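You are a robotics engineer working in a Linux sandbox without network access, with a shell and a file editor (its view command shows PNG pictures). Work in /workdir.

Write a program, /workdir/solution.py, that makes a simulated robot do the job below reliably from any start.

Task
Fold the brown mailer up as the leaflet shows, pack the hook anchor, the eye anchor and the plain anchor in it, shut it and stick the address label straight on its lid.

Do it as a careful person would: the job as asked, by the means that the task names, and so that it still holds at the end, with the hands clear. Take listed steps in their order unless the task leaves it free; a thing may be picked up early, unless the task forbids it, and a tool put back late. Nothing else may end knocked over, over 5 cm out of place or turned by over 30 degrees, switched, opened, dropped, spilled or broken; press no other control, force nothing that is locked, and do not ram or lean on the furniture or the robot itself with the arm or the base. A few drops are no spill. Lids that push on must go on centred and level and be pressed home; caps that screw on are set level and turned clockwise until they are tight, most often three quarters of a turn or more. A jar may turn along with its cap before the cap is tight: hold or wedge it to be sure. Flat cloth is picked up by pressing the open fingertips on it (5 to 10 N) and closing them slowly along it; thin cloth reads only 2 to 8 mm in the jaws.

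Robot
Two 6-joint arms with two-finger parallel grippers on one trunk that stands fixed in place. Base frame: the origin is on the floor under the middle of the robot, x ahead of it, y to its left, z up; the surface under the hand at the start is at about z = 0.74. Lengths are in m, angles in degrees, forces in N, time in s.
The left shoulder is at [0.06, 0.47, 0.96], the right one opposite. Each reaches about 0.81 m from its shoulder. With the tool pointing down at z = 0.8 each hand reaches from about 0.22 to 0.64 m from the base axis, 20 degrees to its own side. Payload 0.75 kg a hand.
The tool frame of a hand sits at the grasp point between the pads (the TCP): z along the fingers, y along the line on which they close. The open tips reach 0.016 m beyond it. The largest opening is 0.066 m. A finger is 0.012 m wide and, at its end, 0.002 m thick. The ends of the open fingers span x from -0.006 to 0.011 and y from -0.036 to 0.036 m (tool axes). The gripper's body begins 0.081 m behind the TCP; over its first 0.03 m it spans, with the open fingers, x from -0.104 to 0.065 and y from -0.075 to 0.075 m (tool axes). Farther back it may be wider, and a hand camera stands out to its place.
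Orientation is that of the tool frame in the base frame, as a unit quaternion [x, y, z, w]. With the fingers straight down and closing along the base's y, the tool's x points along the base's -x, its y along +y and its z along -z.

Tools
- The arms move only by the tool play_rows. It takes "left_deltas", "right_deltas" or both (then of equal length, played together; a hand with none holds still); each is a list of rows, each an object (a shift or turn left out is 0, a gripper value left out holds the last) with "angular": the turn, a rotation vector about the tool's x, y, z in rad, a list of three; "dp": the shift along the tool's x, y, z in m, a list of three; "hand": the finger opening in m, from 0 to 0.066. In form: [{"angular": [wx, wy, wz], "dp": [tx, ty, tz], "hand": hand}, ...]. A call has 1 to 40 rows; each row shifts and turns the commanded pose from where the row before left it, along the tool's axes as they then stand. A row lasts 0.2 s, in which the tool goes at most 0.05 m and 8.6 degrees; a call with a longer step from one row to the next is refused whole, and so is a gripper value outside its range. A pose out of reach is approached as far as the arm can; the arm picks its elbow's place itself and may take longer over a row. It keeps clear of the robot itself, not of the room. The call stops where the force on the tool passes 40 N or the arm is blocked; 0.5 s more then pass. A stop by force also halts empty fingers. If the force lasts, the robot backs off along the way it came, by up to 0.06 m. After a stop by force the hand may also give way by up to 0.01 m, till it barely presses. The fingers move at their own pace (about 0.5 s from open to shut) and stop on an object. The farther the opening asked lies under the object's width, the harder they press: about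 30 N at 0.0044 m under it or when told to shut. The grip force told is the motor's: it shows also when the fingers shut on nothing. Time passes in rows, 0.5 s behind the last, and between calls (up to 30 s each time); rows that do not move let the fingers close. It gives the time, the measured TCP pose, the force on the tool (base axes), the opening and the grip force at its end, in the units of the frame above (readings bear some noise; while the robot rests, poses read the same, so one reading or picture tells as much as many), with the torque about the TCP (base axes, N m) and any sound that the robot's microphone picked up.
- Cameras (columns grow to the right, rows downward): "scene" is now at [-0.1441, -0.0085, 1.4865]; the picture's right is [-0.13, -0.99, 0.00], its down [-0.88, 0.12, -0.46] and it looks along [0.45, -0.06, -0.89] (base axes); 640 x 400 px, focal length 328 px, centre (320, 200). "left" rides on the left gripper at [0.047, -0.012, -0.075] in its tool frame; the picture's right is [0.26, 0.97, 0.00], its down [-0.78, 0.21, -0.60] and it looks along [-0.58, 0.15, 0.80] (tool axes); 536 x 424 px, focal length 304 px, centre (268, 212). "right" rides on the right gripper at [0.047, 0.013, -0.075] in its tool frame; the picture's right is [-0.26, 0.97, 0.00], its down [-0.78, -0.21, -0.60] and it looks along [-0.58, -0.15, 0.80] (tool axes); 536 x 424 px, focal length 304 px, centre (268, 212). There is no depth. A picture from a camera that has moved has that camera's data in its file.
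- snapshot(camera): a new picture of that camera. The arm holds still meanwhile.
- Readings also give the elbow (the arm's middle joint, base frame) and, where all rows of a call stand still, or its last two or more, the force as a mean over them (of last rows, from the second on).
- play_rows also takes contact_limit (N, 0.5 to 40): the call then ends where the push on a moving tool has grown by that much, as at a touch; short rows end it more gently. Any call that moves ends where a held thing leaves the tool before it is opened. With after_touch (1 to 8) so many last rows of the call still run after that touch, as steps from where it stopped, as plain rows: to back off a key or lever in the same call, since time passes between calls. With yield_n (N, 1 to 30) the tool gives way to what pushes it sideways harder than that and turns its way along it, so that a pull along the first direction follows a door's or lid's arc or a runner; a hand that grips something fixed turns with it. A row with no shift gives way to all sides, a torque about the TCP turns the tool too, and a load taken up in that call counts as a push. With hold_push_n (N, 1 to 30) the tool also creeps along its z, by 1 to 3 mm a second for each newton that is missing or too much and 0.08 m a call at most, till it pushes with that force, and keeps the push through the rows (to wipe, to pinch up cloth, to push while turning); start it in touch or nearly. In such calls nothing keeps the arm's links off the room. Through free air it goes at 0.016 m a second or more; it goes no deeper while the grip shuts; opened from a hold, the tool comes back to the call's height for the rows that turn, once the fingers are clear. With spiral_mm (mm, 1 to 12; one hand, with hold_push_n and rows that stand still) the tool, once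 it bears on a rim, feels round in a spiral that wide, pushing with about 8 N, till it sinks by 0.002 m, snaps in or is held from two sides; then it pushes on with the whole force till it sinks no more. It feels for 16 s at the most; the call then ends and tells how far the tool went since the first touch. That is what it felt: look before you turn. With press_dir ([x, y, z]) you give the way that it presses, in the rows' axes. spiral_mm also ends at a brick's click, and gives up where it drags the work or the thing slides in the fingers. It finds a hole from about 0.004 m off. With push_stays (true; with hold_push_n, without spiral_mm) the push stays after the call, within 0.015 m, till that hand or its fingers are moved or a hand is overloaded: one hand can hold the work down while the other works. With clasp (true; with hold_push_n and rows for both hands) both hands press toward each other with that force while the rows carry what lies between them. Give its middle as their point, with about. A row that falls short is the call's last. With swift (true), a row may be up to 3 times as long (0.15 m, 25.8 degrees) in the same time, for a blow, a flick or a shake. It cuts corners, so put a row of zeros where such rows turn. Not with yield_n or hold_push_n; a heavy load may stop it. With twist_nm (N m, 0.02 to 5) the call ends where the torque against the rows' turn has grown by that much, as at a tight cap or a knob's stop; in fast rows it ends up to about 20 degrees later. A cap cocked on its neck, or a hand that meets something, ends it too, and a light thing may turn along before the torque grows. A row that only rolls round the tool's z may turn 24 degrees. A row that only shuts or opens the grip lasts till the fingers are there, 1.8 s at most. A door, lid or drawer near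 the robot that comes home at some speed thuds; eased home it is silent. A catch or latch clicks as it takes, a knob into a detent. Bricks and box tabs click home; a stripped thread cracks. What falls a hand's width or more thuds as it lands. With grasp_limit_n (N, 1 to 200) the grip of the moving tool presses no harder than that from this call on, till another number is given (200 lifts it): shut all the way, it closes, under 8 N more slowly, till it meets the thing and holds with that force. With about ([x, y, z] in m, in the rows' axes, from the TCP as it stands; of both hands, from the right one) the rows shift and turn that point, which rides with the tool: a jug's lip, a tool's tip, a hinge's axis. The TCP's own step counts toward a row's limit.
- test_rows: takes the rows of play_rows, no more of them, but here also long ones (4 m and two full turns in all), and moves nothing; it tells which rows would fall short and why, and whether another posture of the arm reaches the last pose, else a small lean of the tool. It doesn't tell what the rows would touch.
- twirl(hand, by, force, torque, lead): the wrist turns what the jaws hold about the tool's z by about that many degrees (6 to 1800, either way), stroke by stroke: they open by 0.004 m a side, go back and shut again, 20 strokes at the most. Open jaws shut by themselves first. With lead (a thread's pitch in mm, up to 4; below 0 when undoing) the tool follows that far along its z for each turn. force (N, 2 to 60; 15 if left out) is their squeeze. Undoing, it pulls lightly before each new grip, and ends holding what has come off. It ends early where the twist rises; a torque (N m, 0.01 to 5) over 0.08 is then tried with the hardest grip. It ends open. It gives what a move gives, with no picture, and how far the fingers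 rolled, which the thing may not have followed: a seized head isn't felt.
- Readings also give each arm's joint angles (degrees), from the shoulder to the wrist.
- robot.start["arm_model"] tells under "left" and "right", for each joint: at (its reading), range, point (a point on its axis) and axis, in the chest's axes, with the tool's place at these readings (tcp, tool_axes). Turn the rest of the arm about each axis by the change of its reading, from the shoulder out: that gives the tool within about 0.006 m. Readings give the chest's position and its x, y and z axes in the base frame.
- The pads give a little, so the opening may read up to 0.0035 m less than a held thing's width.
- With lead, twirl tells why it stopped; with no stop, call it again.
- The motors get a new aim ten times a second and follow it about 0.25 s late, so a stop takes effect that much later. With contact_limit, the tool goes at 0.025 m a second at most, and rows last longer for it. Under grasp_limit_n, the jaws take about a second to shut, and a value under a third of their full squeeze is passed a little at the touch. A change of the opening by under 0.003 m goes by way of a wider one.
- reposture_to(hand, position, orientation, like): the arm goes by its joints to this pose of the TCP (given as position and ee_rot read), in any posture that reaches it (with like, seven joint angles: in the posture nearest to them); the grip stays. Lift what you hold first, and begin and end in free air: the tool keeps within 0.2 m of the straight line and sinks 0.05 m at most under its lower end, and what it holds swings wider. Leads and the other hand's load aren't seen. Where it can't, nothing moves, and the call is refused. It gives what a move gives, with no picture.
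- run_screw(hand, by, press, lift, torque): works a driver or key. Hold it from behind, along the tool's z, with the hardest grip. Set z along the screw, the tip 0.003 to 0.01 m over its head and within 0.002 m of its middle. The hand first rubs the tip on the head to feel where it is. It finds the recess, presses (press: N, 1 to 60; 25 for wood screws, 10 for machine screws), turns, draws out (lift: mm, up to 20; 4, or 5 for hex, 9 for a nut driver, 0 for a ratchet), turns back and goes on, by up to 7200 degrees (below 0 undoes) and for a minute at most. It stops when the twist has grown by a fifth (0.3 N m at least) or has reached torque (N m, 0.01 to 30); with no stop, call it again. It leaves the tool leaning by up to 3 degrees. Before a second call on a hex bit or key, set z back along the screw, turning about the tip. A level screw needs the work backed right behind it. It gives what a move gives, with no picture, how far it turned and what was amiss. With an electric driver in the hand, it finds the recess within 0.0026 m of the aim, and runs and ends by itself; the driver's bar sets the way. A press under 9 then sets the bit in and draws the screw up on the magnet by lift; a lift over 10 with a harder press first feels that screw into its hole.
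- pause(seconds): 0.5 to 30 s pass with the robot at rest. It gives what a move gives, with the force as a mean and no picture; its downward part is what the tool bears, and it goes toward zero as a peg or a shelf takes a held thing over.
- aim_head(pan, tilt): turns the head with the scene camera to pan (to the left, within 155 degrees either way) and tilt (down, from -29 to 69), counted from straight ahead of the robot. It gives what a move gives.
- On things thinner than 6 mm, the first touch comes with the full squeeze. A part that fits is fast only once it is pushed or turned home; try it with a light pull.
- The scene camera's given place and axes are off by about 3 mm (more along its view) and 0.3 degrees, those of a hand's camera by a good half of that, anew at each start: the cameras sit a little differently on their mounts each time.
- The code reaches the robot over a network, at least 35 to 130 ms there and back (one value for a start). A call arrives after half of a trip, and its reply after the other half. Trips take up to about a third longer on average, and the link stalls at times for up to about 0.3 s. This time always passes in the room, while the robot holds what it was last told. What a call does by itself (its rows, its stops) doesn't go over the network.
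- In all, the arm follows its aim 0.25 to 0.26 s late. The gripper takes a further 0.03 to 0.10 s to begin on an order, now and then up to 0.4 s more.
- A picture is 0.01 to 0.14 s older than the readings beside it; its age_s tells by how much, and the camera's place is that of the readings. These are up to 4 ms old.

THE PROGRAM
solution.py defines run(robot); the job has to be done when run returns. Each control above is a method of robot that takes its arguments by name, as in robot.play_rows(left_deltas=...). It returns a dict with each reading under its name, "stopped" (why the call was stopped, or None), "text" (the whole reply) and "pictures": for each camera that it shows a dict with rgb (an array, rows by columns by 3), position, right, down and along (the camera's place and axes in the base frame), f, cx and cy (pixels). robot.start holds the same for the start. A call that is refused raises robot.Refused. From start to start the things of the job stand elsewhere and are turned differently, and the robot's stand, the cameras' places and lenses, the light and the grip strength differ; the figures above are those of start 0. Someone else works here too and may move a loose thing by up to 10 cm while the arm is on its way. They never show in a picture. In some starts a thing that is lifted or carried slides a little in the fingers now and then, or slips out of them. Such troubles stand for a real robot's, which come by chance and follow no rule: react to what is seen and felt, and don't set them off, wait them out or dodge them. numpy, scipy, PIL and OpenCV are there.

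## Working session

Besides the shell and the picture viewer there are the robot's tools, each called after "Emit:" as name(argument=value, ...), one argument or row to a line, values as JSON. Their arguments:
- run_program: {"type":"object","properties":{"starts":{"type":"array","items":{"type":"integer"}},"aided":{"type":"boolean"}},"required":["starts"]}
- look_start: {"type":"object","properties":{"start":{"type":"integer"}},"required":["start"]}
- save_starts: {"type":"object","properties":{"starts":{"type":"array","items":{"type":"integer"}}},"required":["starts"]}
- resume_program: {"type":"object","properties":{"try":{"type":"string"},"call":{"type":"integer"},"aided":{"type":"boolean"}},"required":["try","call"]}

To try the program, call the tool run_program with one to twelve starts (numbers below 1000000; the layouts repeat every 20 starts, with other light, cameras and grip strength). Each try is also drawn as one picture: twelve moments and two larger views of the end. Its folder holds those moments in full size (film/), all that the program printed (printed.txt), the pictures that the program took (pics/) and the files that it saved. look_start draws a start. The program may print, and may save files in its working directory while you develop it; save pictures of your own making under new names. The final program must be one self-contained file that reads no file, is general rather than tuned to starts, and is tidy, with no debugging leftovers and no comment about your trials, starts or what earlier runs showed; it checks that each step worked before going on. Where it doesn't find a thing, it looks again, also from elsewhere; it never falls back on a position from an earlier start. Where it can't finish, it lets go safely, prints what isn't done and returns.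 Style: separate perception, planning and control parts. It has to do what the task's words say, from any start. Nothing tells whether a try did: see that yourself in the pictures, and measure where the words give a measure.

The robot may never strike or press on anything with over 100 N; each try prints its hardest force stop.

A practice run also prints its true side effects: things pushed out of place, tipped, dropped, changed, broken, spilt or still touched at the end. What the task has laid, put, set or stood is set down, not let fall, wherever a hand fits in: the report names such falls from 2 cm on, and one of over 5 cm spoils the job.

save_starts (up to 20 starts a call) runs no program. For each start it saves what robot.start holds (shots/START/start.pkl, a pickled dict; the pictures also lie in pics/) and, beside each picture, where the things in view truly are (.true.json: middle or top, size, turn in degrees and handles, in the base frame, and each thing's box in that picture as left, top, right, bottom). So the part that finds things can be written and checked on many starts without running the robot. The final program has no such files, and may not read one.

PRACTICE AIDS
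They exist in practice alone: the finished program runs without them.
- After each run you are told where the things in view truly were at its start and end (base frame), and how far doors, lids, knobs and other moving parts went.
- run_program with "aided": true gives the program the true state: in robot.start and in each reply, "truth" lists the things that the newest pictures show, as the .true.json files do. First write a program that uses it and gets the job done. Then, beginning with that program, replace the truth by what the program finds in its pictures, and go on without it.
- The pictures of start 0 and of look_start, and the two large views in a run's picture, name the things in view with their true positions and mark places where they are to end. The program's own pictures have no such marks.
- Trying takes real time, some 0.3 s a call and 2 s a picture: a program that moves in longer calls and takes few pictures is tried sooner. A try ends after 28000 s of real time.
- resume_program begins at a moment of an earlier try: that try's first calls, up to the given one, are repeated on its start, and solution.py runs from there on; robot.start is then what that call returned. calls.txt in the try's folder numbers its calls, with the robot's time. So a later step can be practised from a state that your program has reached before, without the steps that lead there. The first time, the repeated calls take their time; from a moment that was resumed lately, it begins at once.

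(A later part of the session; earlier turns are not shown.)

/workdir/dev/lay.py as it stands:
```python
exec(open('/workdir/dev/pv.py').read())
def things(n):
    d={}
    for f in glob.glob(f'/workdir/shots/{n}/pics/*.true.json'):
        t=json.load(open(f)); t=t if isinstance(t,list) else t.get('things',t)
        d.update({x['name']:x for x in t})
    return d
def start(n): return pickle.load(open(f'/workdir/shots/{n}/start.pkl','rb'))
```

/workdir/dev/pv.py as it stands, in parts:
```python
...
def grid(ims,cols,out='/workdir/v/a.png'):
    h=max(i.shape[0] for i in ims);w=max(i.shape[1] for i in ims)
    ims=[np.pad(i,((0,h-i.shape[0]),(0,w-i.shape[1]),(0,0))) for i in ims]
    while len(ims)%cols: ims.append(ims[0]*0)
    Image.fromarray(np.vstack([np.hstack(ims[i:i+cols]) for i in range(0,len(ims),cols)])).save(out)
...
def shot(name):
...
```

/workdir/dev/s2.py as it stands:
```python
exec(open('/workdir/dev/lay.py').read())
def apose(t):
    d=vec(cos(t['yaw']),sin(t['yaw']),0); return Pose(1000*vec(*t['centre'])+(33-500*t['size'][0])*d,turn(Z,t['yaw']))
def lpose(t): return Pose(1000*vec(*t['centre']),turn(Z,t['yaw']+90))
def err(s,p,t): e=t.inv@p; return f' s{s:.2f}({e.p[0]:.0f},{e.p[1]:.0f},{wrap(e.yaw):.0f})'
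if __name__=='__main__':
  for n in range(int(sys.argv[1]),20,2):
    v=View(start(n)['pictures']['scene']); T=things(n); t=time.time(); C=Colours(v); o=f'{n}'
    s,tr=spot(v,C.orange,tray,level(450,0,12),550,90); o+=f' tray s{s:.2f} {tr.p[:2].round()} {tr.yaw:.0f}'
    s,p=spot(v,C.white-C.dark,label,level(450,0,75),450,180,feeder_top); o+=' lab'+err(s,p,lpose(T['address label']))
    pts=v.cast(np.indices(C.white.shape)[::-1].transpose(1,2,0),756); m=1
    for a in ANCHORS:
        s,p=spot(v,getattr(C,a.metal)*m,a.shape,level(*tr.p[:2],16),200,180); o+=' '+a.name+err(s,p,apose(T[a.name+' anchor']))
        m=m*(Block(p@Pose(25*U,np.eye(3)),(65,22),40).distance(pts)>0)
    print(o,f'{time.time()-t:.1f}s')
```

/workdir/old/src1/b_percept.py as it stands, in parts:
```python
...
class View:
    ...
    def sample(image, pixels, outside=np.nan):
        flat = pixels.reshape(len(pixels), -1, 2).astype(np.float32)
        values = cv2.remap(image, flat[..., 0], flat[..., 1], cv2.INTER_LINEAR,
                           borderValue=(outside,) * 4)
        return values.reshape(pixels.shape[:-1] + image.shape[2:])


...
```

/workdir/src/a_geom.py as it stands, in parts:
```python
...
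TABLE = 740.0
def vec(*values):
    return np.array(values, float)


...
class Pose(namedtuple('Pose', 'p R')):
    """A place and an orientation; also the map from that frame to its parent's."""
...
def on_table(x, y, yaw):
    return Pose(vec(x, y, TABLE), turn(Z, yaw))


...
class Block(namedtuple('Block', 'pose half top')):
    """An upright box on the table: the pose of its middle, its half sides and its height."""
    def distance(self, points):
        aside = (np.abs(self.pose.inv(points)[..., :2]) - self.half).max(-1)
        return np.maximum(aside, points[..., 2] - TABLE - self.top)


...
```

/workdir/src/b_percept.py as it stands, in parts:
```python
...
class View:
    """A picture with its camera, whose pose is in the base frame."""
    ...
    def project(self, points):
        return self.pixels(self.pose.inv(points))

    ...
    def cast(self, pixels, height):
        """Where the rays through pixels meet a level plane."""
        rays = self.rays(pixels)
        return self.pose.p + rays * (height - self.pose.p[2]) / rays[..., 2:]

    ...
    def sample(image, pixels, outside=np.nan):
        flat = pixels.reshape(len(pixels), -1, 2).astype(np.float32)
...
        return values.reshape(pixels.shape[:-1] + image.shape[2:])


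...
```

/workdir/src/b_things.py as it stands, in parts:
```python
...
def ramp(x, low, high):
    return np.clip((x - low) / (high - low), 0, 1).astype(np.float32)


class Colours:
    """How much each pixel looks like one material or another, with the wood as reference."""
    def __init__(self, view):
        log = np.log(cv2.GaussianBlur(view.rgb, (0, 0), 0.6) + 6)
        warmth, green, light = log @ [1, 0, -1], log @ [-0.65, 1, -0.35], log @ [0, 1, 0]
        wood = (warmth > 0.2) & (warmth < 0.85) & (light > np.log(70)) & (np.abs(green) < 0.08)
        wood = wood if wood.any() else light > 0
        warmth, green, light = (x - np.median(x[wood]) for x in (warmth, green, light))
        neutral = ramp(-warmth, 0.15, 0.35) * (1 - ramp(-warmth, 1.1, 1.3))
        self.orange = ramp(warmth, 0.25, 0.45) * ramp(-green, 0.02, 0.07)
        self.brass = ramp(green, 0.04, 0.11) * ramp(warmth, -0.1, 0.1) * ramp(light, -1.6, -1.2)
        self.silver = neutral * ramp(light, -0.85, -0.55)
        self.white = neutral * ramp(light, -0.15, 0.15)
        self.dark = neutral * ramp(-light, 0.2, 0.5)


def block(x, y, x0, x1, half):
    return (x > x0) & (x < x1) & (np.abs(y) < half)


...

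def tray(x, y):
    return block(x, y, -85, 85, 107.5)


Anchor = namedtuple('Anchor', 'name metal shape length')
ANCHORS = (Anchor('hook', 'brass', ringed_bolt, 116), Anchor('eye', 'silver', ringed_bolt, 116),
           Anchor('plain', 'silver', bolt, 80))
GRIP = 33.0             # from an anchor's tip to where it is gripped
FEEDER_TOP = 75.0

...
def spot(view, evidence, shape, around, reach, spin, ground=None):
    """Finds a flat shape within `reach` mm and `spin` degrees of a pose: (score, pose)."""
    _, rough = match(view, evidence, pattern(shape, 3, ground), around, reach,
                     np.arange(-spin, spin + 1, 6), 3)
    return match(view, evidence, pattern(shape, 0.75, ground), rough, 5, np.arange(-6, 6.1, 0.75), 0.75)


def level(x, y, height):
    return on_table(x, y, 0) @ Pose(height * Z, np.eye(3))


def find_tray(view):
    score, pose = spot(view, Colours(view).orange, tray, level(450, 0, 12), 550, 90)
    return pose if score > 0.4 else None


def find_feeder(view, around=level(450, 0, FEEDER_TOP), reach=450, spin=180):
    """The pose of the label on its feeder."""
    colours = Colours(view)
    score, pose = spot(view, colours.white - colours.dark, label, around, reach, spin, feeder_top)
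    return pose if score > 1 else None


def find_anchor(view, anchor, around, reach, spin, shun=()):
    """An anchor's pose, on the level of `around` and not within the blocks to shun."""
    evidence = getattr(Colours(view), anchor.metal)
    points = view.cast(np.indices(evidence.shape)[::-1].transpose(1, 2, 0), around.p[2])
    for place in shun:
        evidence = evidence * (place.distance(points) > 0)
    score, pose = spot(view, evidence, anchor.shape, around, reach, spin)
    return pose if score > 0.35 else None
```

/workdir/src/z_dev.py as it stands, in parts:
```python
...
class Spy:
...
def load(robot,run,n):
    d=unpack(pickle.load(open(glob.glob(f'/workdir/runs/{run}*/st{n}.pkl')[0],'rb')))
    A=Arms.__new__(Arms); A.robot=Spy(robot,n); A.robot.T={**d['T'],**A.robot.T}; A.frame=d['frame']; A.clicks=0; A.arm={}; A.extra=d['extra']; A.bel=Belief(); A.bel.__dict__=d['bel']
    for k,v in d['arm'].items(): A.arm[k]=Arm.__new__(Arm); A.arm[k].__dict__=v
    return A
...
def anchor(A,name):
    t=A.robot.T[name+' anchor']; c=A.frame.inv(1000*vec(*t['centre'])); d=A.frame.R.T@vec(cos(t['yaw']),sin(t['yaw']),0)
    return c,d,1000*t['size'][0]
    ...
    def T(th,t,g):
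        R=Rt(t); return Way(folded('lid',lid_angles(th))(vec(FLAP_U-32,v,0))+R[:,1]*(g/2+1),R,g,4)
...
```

```bash
cd /workdir && sed -i 's/^        values = cv2.remap(image, flat/        values = cv2.remap(np.asarray(image, np.float32), flat/' src/b_percept.py && python3 - <<'E'
p='/workdir/src/b_percept.py'; s=open(p).read()
s=s.replace('''        values = cv2.remap(np.asarray(image, np.float32), flat[..., 0], flat[..., 1], cv2.INTER_LINEAR,
                           borderValue=(outside,) * 4)''','''        values = cv2.remap(np.asarray(image, np.float32), flat[..., 0], flat[..., 1],
                           cv2.INTER_LINEAR, borderValue=(outside,) * 4)''')
open(p,'w').write(s)
E
export OMP_NUM_THREADS=1; (python3 dev/s2.py 0 > /tmp/a.txt & python3 dev/s2.py 1 > /tmp/b.txt; wait); sort -n /tmp/a.txt /tmp/b.txt
```

```text
0 tray s0.51 [ 497. -323.] 2 lab s1.57(10,0,-2) hook s0.32(-6,9,-8) eye s0.65(-4,10,-5) plain s0.72(-0,8,2) 3.6s
1 tray s0.60 [ 399. -361.] -90 lab s1.70(226,-151,13) hook s0.19(-10,-6,-7) eye s0.60(-7,-5,-4) plain s0.71(-4,-8,-1) 3.7s
2 tray s0.52 [ 432. -363.] 8 lab s1.61(234,-39,14) hook s0.22(14,-2,4) eye s0.60(-5,1,-4) plain s0.71(1,-1,0) 3.6s
3 tray s0.48 [ 542. -354.] -8 lab s1.60(0,6,1) hook s0.17(-14,0,-8) eye s0.43(-9,2,-6) plain s0.56(6,1,-176) 3.6s
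4 tray s0.52 [ 441. -377.] 2 lab s1.42(5,-0,-0) hook s0.34(-9,3,-5) eye s0.64(-7,6,-5) plain s0.74(-1,4,1) 3.3s
5 tray s0.61 [ 306. -449.] 4 lab s1.53(-2,-9,-2) hook s0.13(2,-1,-3) eye s0.63(3,1,-3) plain s0.70(1,-1,0) 4.0s
6 tray s0.50 [ 487. -326.] 2 lab s1.45(284,-289,72) hook s0.18(-9,-0,-8) eye s0.53(-7,1,-5) plain s0.58(11,-1,-179) 3.8s
7 tray s0.49 [ 492. -328.] 2 lab s1.57(7,5,-4) hook s0.17(-8,4,-6) eye s0.55(-4,7,-6) plain s0.59(12,6,-179) 3.9s
8 tray s0.56 [ 449. -359.] -91 lab s1.52(-8,-3,-2) hook s0.26(-12,-5,-10) eye s0.63(-10,-5,-6) plain s0.71(-5,-8,2) 4.0s
9 tray s0.50 [ 488. -327.] 2 lab s1.57(2,-1,-1) hook s0.23(-9,5,-9) eye s0.61(-6,5,-4) plain s0.64(-3,3,0) 3.8s
10 tray s0.52 [ 435. -379.] 4 lab s1.51(216,-131,18) hook s0.21(-4,-0,-6) eye s0.62(-1,1,-4) plain s0.74(5,-0,1) 3.9s
11 tray s0.49 [ 489. -307.] 3 lab s1.58(1,-5,-1) hook s0.30(-7,3,-6) eye s0.60(-3,5,-5) plain s0.70(-0,3,2) 3.9s
12 tray s0.51 [ 494. -326.] 2 lab s1.71(168,-169,18) hook s0.23(-7,7,-6) eye s0.60(-4,10,-6) plain s0.68(-1,8,0) 3.8s
13 tray s0.51 [ 497. -331.] 2 lab s1.38(304,-134,151) hook s0.09(-4,8,-3) eye s0.54(-1,10,-4) plain s0.55(17,9,-179) 3.6s
14 tray s0.51 [ 434. -378.] 2 lab s1.54(-5,-4,-4) hook s0.30(-4,-3,-6) eye s0.62(-3,-1,-5) plain s0.67(-1,-3,1) 3.8s
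15 tray s0.59 [ 445. -355.] -89 lab s1.48(522,-11,-114) hook s0.16(-17,4,-8) eye s0.49(-14,5,-6) plain s0.56(3,2,180) 3.8s
16 tray s0.42 [ 539. -294.] 11 lab s1.60(287,-17,38) hook s0.23(-1,-5,6) eye s0.71(3,-3,5) plain s0.73(-0,-1,-1) 3.7s
17 tray s0.48 [ 502. -336.] -2 lab s1.65(-3,-10,-2) hook s0.20(2,-4,-8) eye s0.54(4,-2,-5) plain s0.61(19,-4,179) 3.3s
18 tray s0.51 [ 488. -331.] 2 lab s1.51(3,-0,3) hook s0.21(-5,-1,-7) eye s0.58(-3,2,-5) plain s0.52(12,2,-179) 3.7s
19 tray s0.52 [ 405. -311.] 89 lab s1.41(2,5,-2) hook s0.18(9,-3,3) eye s0.52(-7,0,-4) plain s0.59(8,-1,-179) 3.8s
```

```bash
cd /workdir && cat > /tmp/e.py <<'E'
exec(open('/workdir/dev/lay.py').read())
ims=[]
vs=[View(start(n)['pictures']['scene']) for n in (0,3,13,16)]
for v,n in zip(vs,(0,3,13,16)):
    C=Colours(v); c=v.project(1000*vec(*things(n)['eye anchor']['centre'])).astype(int)
    cr=lambda im:cv2.resize(im[max(c[1]-45,0):c[1]+45,c[0]-60:c[0]+60],None,fx=3,fy=3,interpolation=cv2.INTER_NEAREST)
    ims+=[cr(v.rgb.astype(np.uint8)),cr((255*np.dstack([C.orange,C.brass,C.silver])).astype(np.uint8))]
    log=np.log(cv2.GaussianBlur(v.rgb,(0,0),.6)+6); 
    for nm,p in (('hook',1000*vec(*things(n)['hook anchor']['centre'])),('tray',1000*vec(*things(n)['eye anchor']['centre'])+[32,30,-12]),('wood',vec(560,-180,740))):
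        x,y=v.project(p).round().astype(int); print(n,nm,v.rgb[y,x],(100*log[y,x]@[1,0,-1]).round(),(100*log[y,x]@[-.65,1,-.35]).round(),end=' | ')
    print()
for n in ('044/a3','044/a1','045/packed','045/plain_in'):
    d=pickle.load(open(glob.glob(f'/workdir/runs/{n[:3]}_*/{n[4:]}.pkl')[0],'rb')); v=View(d['pic']); C=Colours(v)
    cr=lambda im:cv2.resize(im,(360,270))
    ims+=[cr(v.rgb.astype(np.uint8)),cr((255*np.dstack([C.orange,C.brass,C.silver])).astype(np.uint8))]
grid(ims,4)
E
python3 /tmp/e.py
```

```text
0 hook [72. 47. 11.] 125.0 9.0 | 0 tray [148. 104.  81.] 56.0 -13.0 | 0 wood [151. 120.  87.] 52.0 -3.0 | 
3 hook [90. 78. 48.] 63.0 7.0 | 3 tray [138. 107.  90.] 41.0 -10.0 | 3 wood [139. 121.  95.] 36.0 -1.0 | 
13 hook [62. 42. 16.] 109.0 4.0 | 13 tray [134. 105.  88.] 39.0 -9.0 | 13 wood [130. 113.  86.] 39.0 0.0 | 
16 hook [136. 114.  66.] 69.0 6.0 | 16 tray [182. 114.  65.] 96.0 -11.0 | 16 wood [155. 127.  96.] 45.0 -3.0 | 
```

View /workdir/v/a.png

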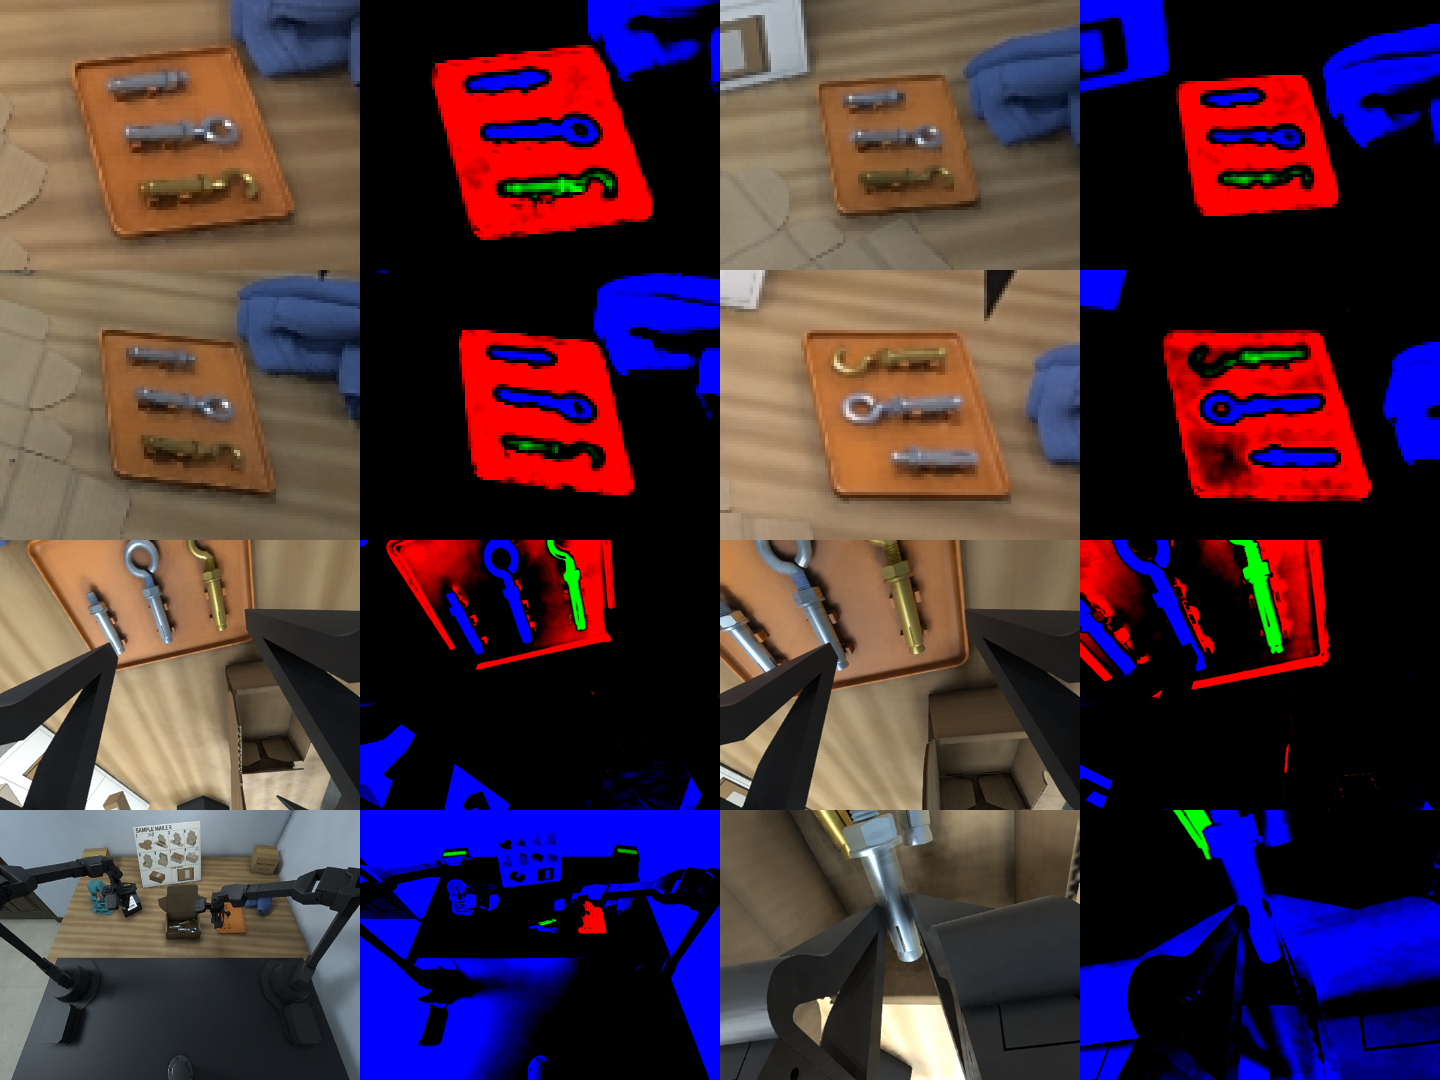

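```bash
cd /workdir && python3 - <<'E'
p='/workdir/src/b_things.py'; s=open(p).read()
s=s.replace("self.brass = ramp(green, 0.04, 0.11) * ramp(warmth, -0.1, 0.1) * ramp(light, -1.6, -1.2)",
"self.brass = ramp(green, -0.09, 0.1) * ramp(warmth, -0.3, -0.1) * ramp(light, -1.8, -1.4)")
s=s.replace('''def tray(x, y):
    return block(x, y, -85, 85, 107.5)


''','')
i=s.index('def find_tray')
s=s[:i]+'''def find_tray(view):
    """The block that the tray takes up."""
    orange = cv2.morphologyEx((Colours(view).orange > 0.5).astype(np.uint8), cv2.MORPH_CLOSE,
                              np.ones((5, 5)))
    outlines, _ = cv2.findContours(orange, cv2.RETR_EXTERNAL, cv2.CHAIN_APPROX_SIMPLE)
    if not outlines:
        return None
    corners = view.cast(max(outlines, key=cv2.contourArea)[:, 0], TABLE + 12)[:, :2]
    middle, size, yaw = cv2.minAreaRect(corners.astype(np.float32))
    if min(size) < 140 or max(size) > 280:
        return None
    return Block(on_table(*middle, yaw), vec(*size) / 2, TRAY_RIM)


def find_feeder(view, around=level(420, 0, FEEDER_TOP), reach=450, spin=180):
    """The pose of the label on its feeder."""
    colours = Colours(view)
    score, pose = spot(view, colours.white - colours.dark, label, around, reach, spin, feeder_top)
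    return pose if score > 1.2 else None


def find_anchor(view, anchor, around, reach, shun=()):
    """How sure an anchor is, and its pose: on the level of `around`, not in a shunned block."""
    evidence = getattr(Colours(view), anchor.metal)
    width = int(42 * view.f / np.linalg.norm(around.p - view.pose.p))
    evidence = cv2.morphologyEx(evidence, cv2.MORPH_TOPHAT, np.ones((width, width)))
    points = view.cast(np.indices(evidence.shape)[::-1].transpose(1, 2, 0), around.p[2])
    allowed = np.linalg.norm(points - around.p, axis=2) < reach + 85
    for place in shun:
        allowed &= place.distance(points) > 0
    score, pose = spot(view, evidence * allowed, anchor.shape, around, reach, 180)
    return score, spot(view, evidence, bolt, pose, 3, 6)[1]
'''
s=s.replace("FEEDER_TOP = 75.0","FEEDER_TOP, TRAY_RIM = 75.0, 16.0")
open(p,'w').write(s)
p='/workdir/dev/s2.py'; s=open(p).read()
i=s.index("    s,tr=spot")
s=s[:i]+'''    tr=find_tray(v); o+=f' tray {tr.pose.p[:2].round()} {tr.pose.yaw:.0f} {2*tr.half.round()}'; shun=[]
    for a in ANCHORS:
        s,p=find_anchor(v,a,level(*tr.pose.p[:2],16),250,shun); o+=' '+a.name+err(s,p,apose(T[a.name+' anchor']))
        s2,p2=find_anchor(v,a,level(*tr.pose.p[:2],16),250,[tr]); o+=f'/{s2:.2f}'
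        shun.append(Block(p@Pose(25*U,np.eye(3)),(65,22),40))
    print(o,f'{time.time()-t:.1f}s')
'''
open(p,'w').write(s)
E
export OMP_NUM_THREADS=1; (python3 dev/s2.py 0 > /tmp/a.txt & python3 dev/s2.py 1 > /tmp/b.txt; wait); sort -n /tmp/a.txt /tmp/b.txt
python3 - <<'E'
__name__='x'; exec(open('/workdir/dev/s2.py').read())
for n in ('044/a0','044/a1','044/a2','044/a3'):
    v,B,box,side,cam,d=shot(n); v.pose=cam; o=n; shun=[]
    for a in ANCHORS:
        t=apose(d['T'][a.name+' anchor']); s,p=find_anchor(v,a,level(*t.p[:2],16),25); o+=' '+a.name+err(s,p,t)
    print(o)
for n in ('044/l1','051/p0','051/p1','051/p2'):
    v,B,box,side,cam,d=shot(n); v.pose=cam; t=lpose(d['T']['address label']); C=Colours(v)
    print(n,err(*spot(v,C.white-C.dark,label,t,25,18,feeder_top),t),err(*spot(v,C.white,label,t,25,18),t))
E
```

```text
0 tray [ 467. -316.] 0 [222. 176.] hook s0.42(3,7,-7)/0.06 eye s0.65(2,9,-4)/0.29 plain s0.72(-1,8,2)/0.42 3.4s
1 tray [ 399. -362.] 0 [216. 174.] hook s0.38(0,-7,-4)/0.13 eye s0.60(-0,-6,-3)/0.45 plain s0.71(-4,-9,0)/0.61 3.2s
2 tray [ 402. -354.] 6 [218. 176.] hook s0.39(1,-1,-4)/0.14 eye s0.60(2,0,-3)/0.30 plain s0.71(1,-1,0)/0.39 3.9s
3 tray [ 514. -335.] 81 [172. 220.] hook s0.32(-5,-0,-5)/0.16 eye s0.43(-6,2,-4)/0.40 plain s0.56(6,1,-176)/0.50 3.7s
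4 tray [ 411. -363.] 0 [220. 176.] hook s0.43(1,3,-4)/0.08 eye s0.64(1,6,-3)/0.38 plain s0.74(-1,4,1)/0.58 3.6s
5 tray [ 305. -450.] 4 [172. 218.] hook s0.29(1,-0,-3)/0.12 eye s0.63(-1,1,-3)/0.33 plain s0.70(1,-1,0)/0.52 3.5s
6 tray [ 456. -313.] 89 [174. 222.] hook s0.38(-1,-1,-4)/0.14 eye s0.53(1,0,-5)/0.45 plain s0.58(11,-1,-179)/0.56 3.5s
7 tray [ 461. -315.] 89 [176. 224.] hook s0.33(-0,4,-5)/0.17 eye s0.55(3,6,-4)/0.29 plain s0.59(12,6,-178)/0.40 3.3s
8 tray [ 448. -359.] 0 [220. 174.] hook s0.38(-3,-8,-6)/0.17 eye s0.63(-2,-7,-4)/0.45 plain s0.71(-5,-8,2)/0.64 3.4s
9 tray [ 460. -313.] 89 [176. 222.] hook s0.37(-0,2,-4)/0.13 eye s0.61(2,4,-4)/0.42 plain s0.64(-2,3,0)/0.51 3.4s
10 tray [ 405. -368.] 2 [220. 176.] hook s0.39(3,-1,-4)/0.15 eye s0.62(6,1,-3)/0.45 plain s0.74(4,-0,0)/0.63 3.1s
11 tray [ 461. -317.] 0 [220. 176.] hook s0.36(3,2,-4)/0.17 eye s0.60(5,5,-5)/0.46 plain s0.70(-0,3,2)/0.57 3.3s
12 tray [ 464. -315.] 0 [222. 176.] hook s0.37(2,6,-2)/0.17 eye s0.60(4,10,-4)/0.43 plain s0.68(-1,8,1)/0.55 3.2s
13 tray [ 466. -320.] 0 [222. 174.] hook s0.32(4,8,-3)/0.10 eye s0.54(7,10,-2)/0.31 plain s0.55(17,10,-179)/0.38 3.2s
14 tray [ 404. -365.] 0 [220. 176.] hook s0.40(3,-4,-4)/0.10 eye s0.62(4,-2,-5)/0.29 plain s0.67(-2,-3,1)/0.41 3.4s
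15 tray [ 445. -355.] 1 [216. 172.] hook s0.35(-7,3,-4)/0.07 eye s0.49(-6,4,-5)/0.28 plain s0.56(2,2,180)/0.45 3.6s
16 tray [ 562. -274.] 10 [220. 174.] hook s0.31(-4,-6,6)/0.15 eye s0.70(-2,-4,4)/0.33 plain s0.73(0,-1,-0)/0.50 3.1s
17 tray [ 475. -321.] 86 [174. 220.] hook s0.36(9,-5,-6)/0.20 eye s0.54(12,-2,-3)/0.46 plain s0.64(8,-3,-1)/0.62 3.2s
18 tray [ 457. -317.] 89 [174. 222.] hook s0.36(5,-2,-3)/0.08 eye s0.58(5,1,-2)/0.29 plain s0.52(12,2,-179)/0.36 3.5s
19 tray [ 406. -312.] 88 [176. 216.] hook s0.37(0,-2,-4)/0.07 eye s0.52(0,-0,-4)/0.30 plain s0.59(8,-0,-179)/0.42 3.1s
044/a0 hook s0.44(-2,-2,1) eye s0.57(1,-0,-2) plain s0.84(2,-1,0)
044/a1 hook s0.55(-1,-2,-1) eye s0.55(-1,1,-4) plain s0.67(10,1,1)
044/a2 hook s0.29(6,-2,4) eye s0.55(-0,-0,-2) plain s0.72(16,0,-180)
044/a3 hook s0.62(0,-2,0) eye s0.84(0,0,-2) plain s0.83(2,-1,-1)
044/l1  s1.20(0,-4,0)  s0.90(-0,-4,-1)
051/p0  s1.46(0,-3,1)  s0.90(-1,-3,1)
051/p1  s1.32(-1,-4,0)  s0.85(-2,-4,0)
051/p2  s1.33(-0,-4,-1)  s0.82(-1,-4,-1)
```

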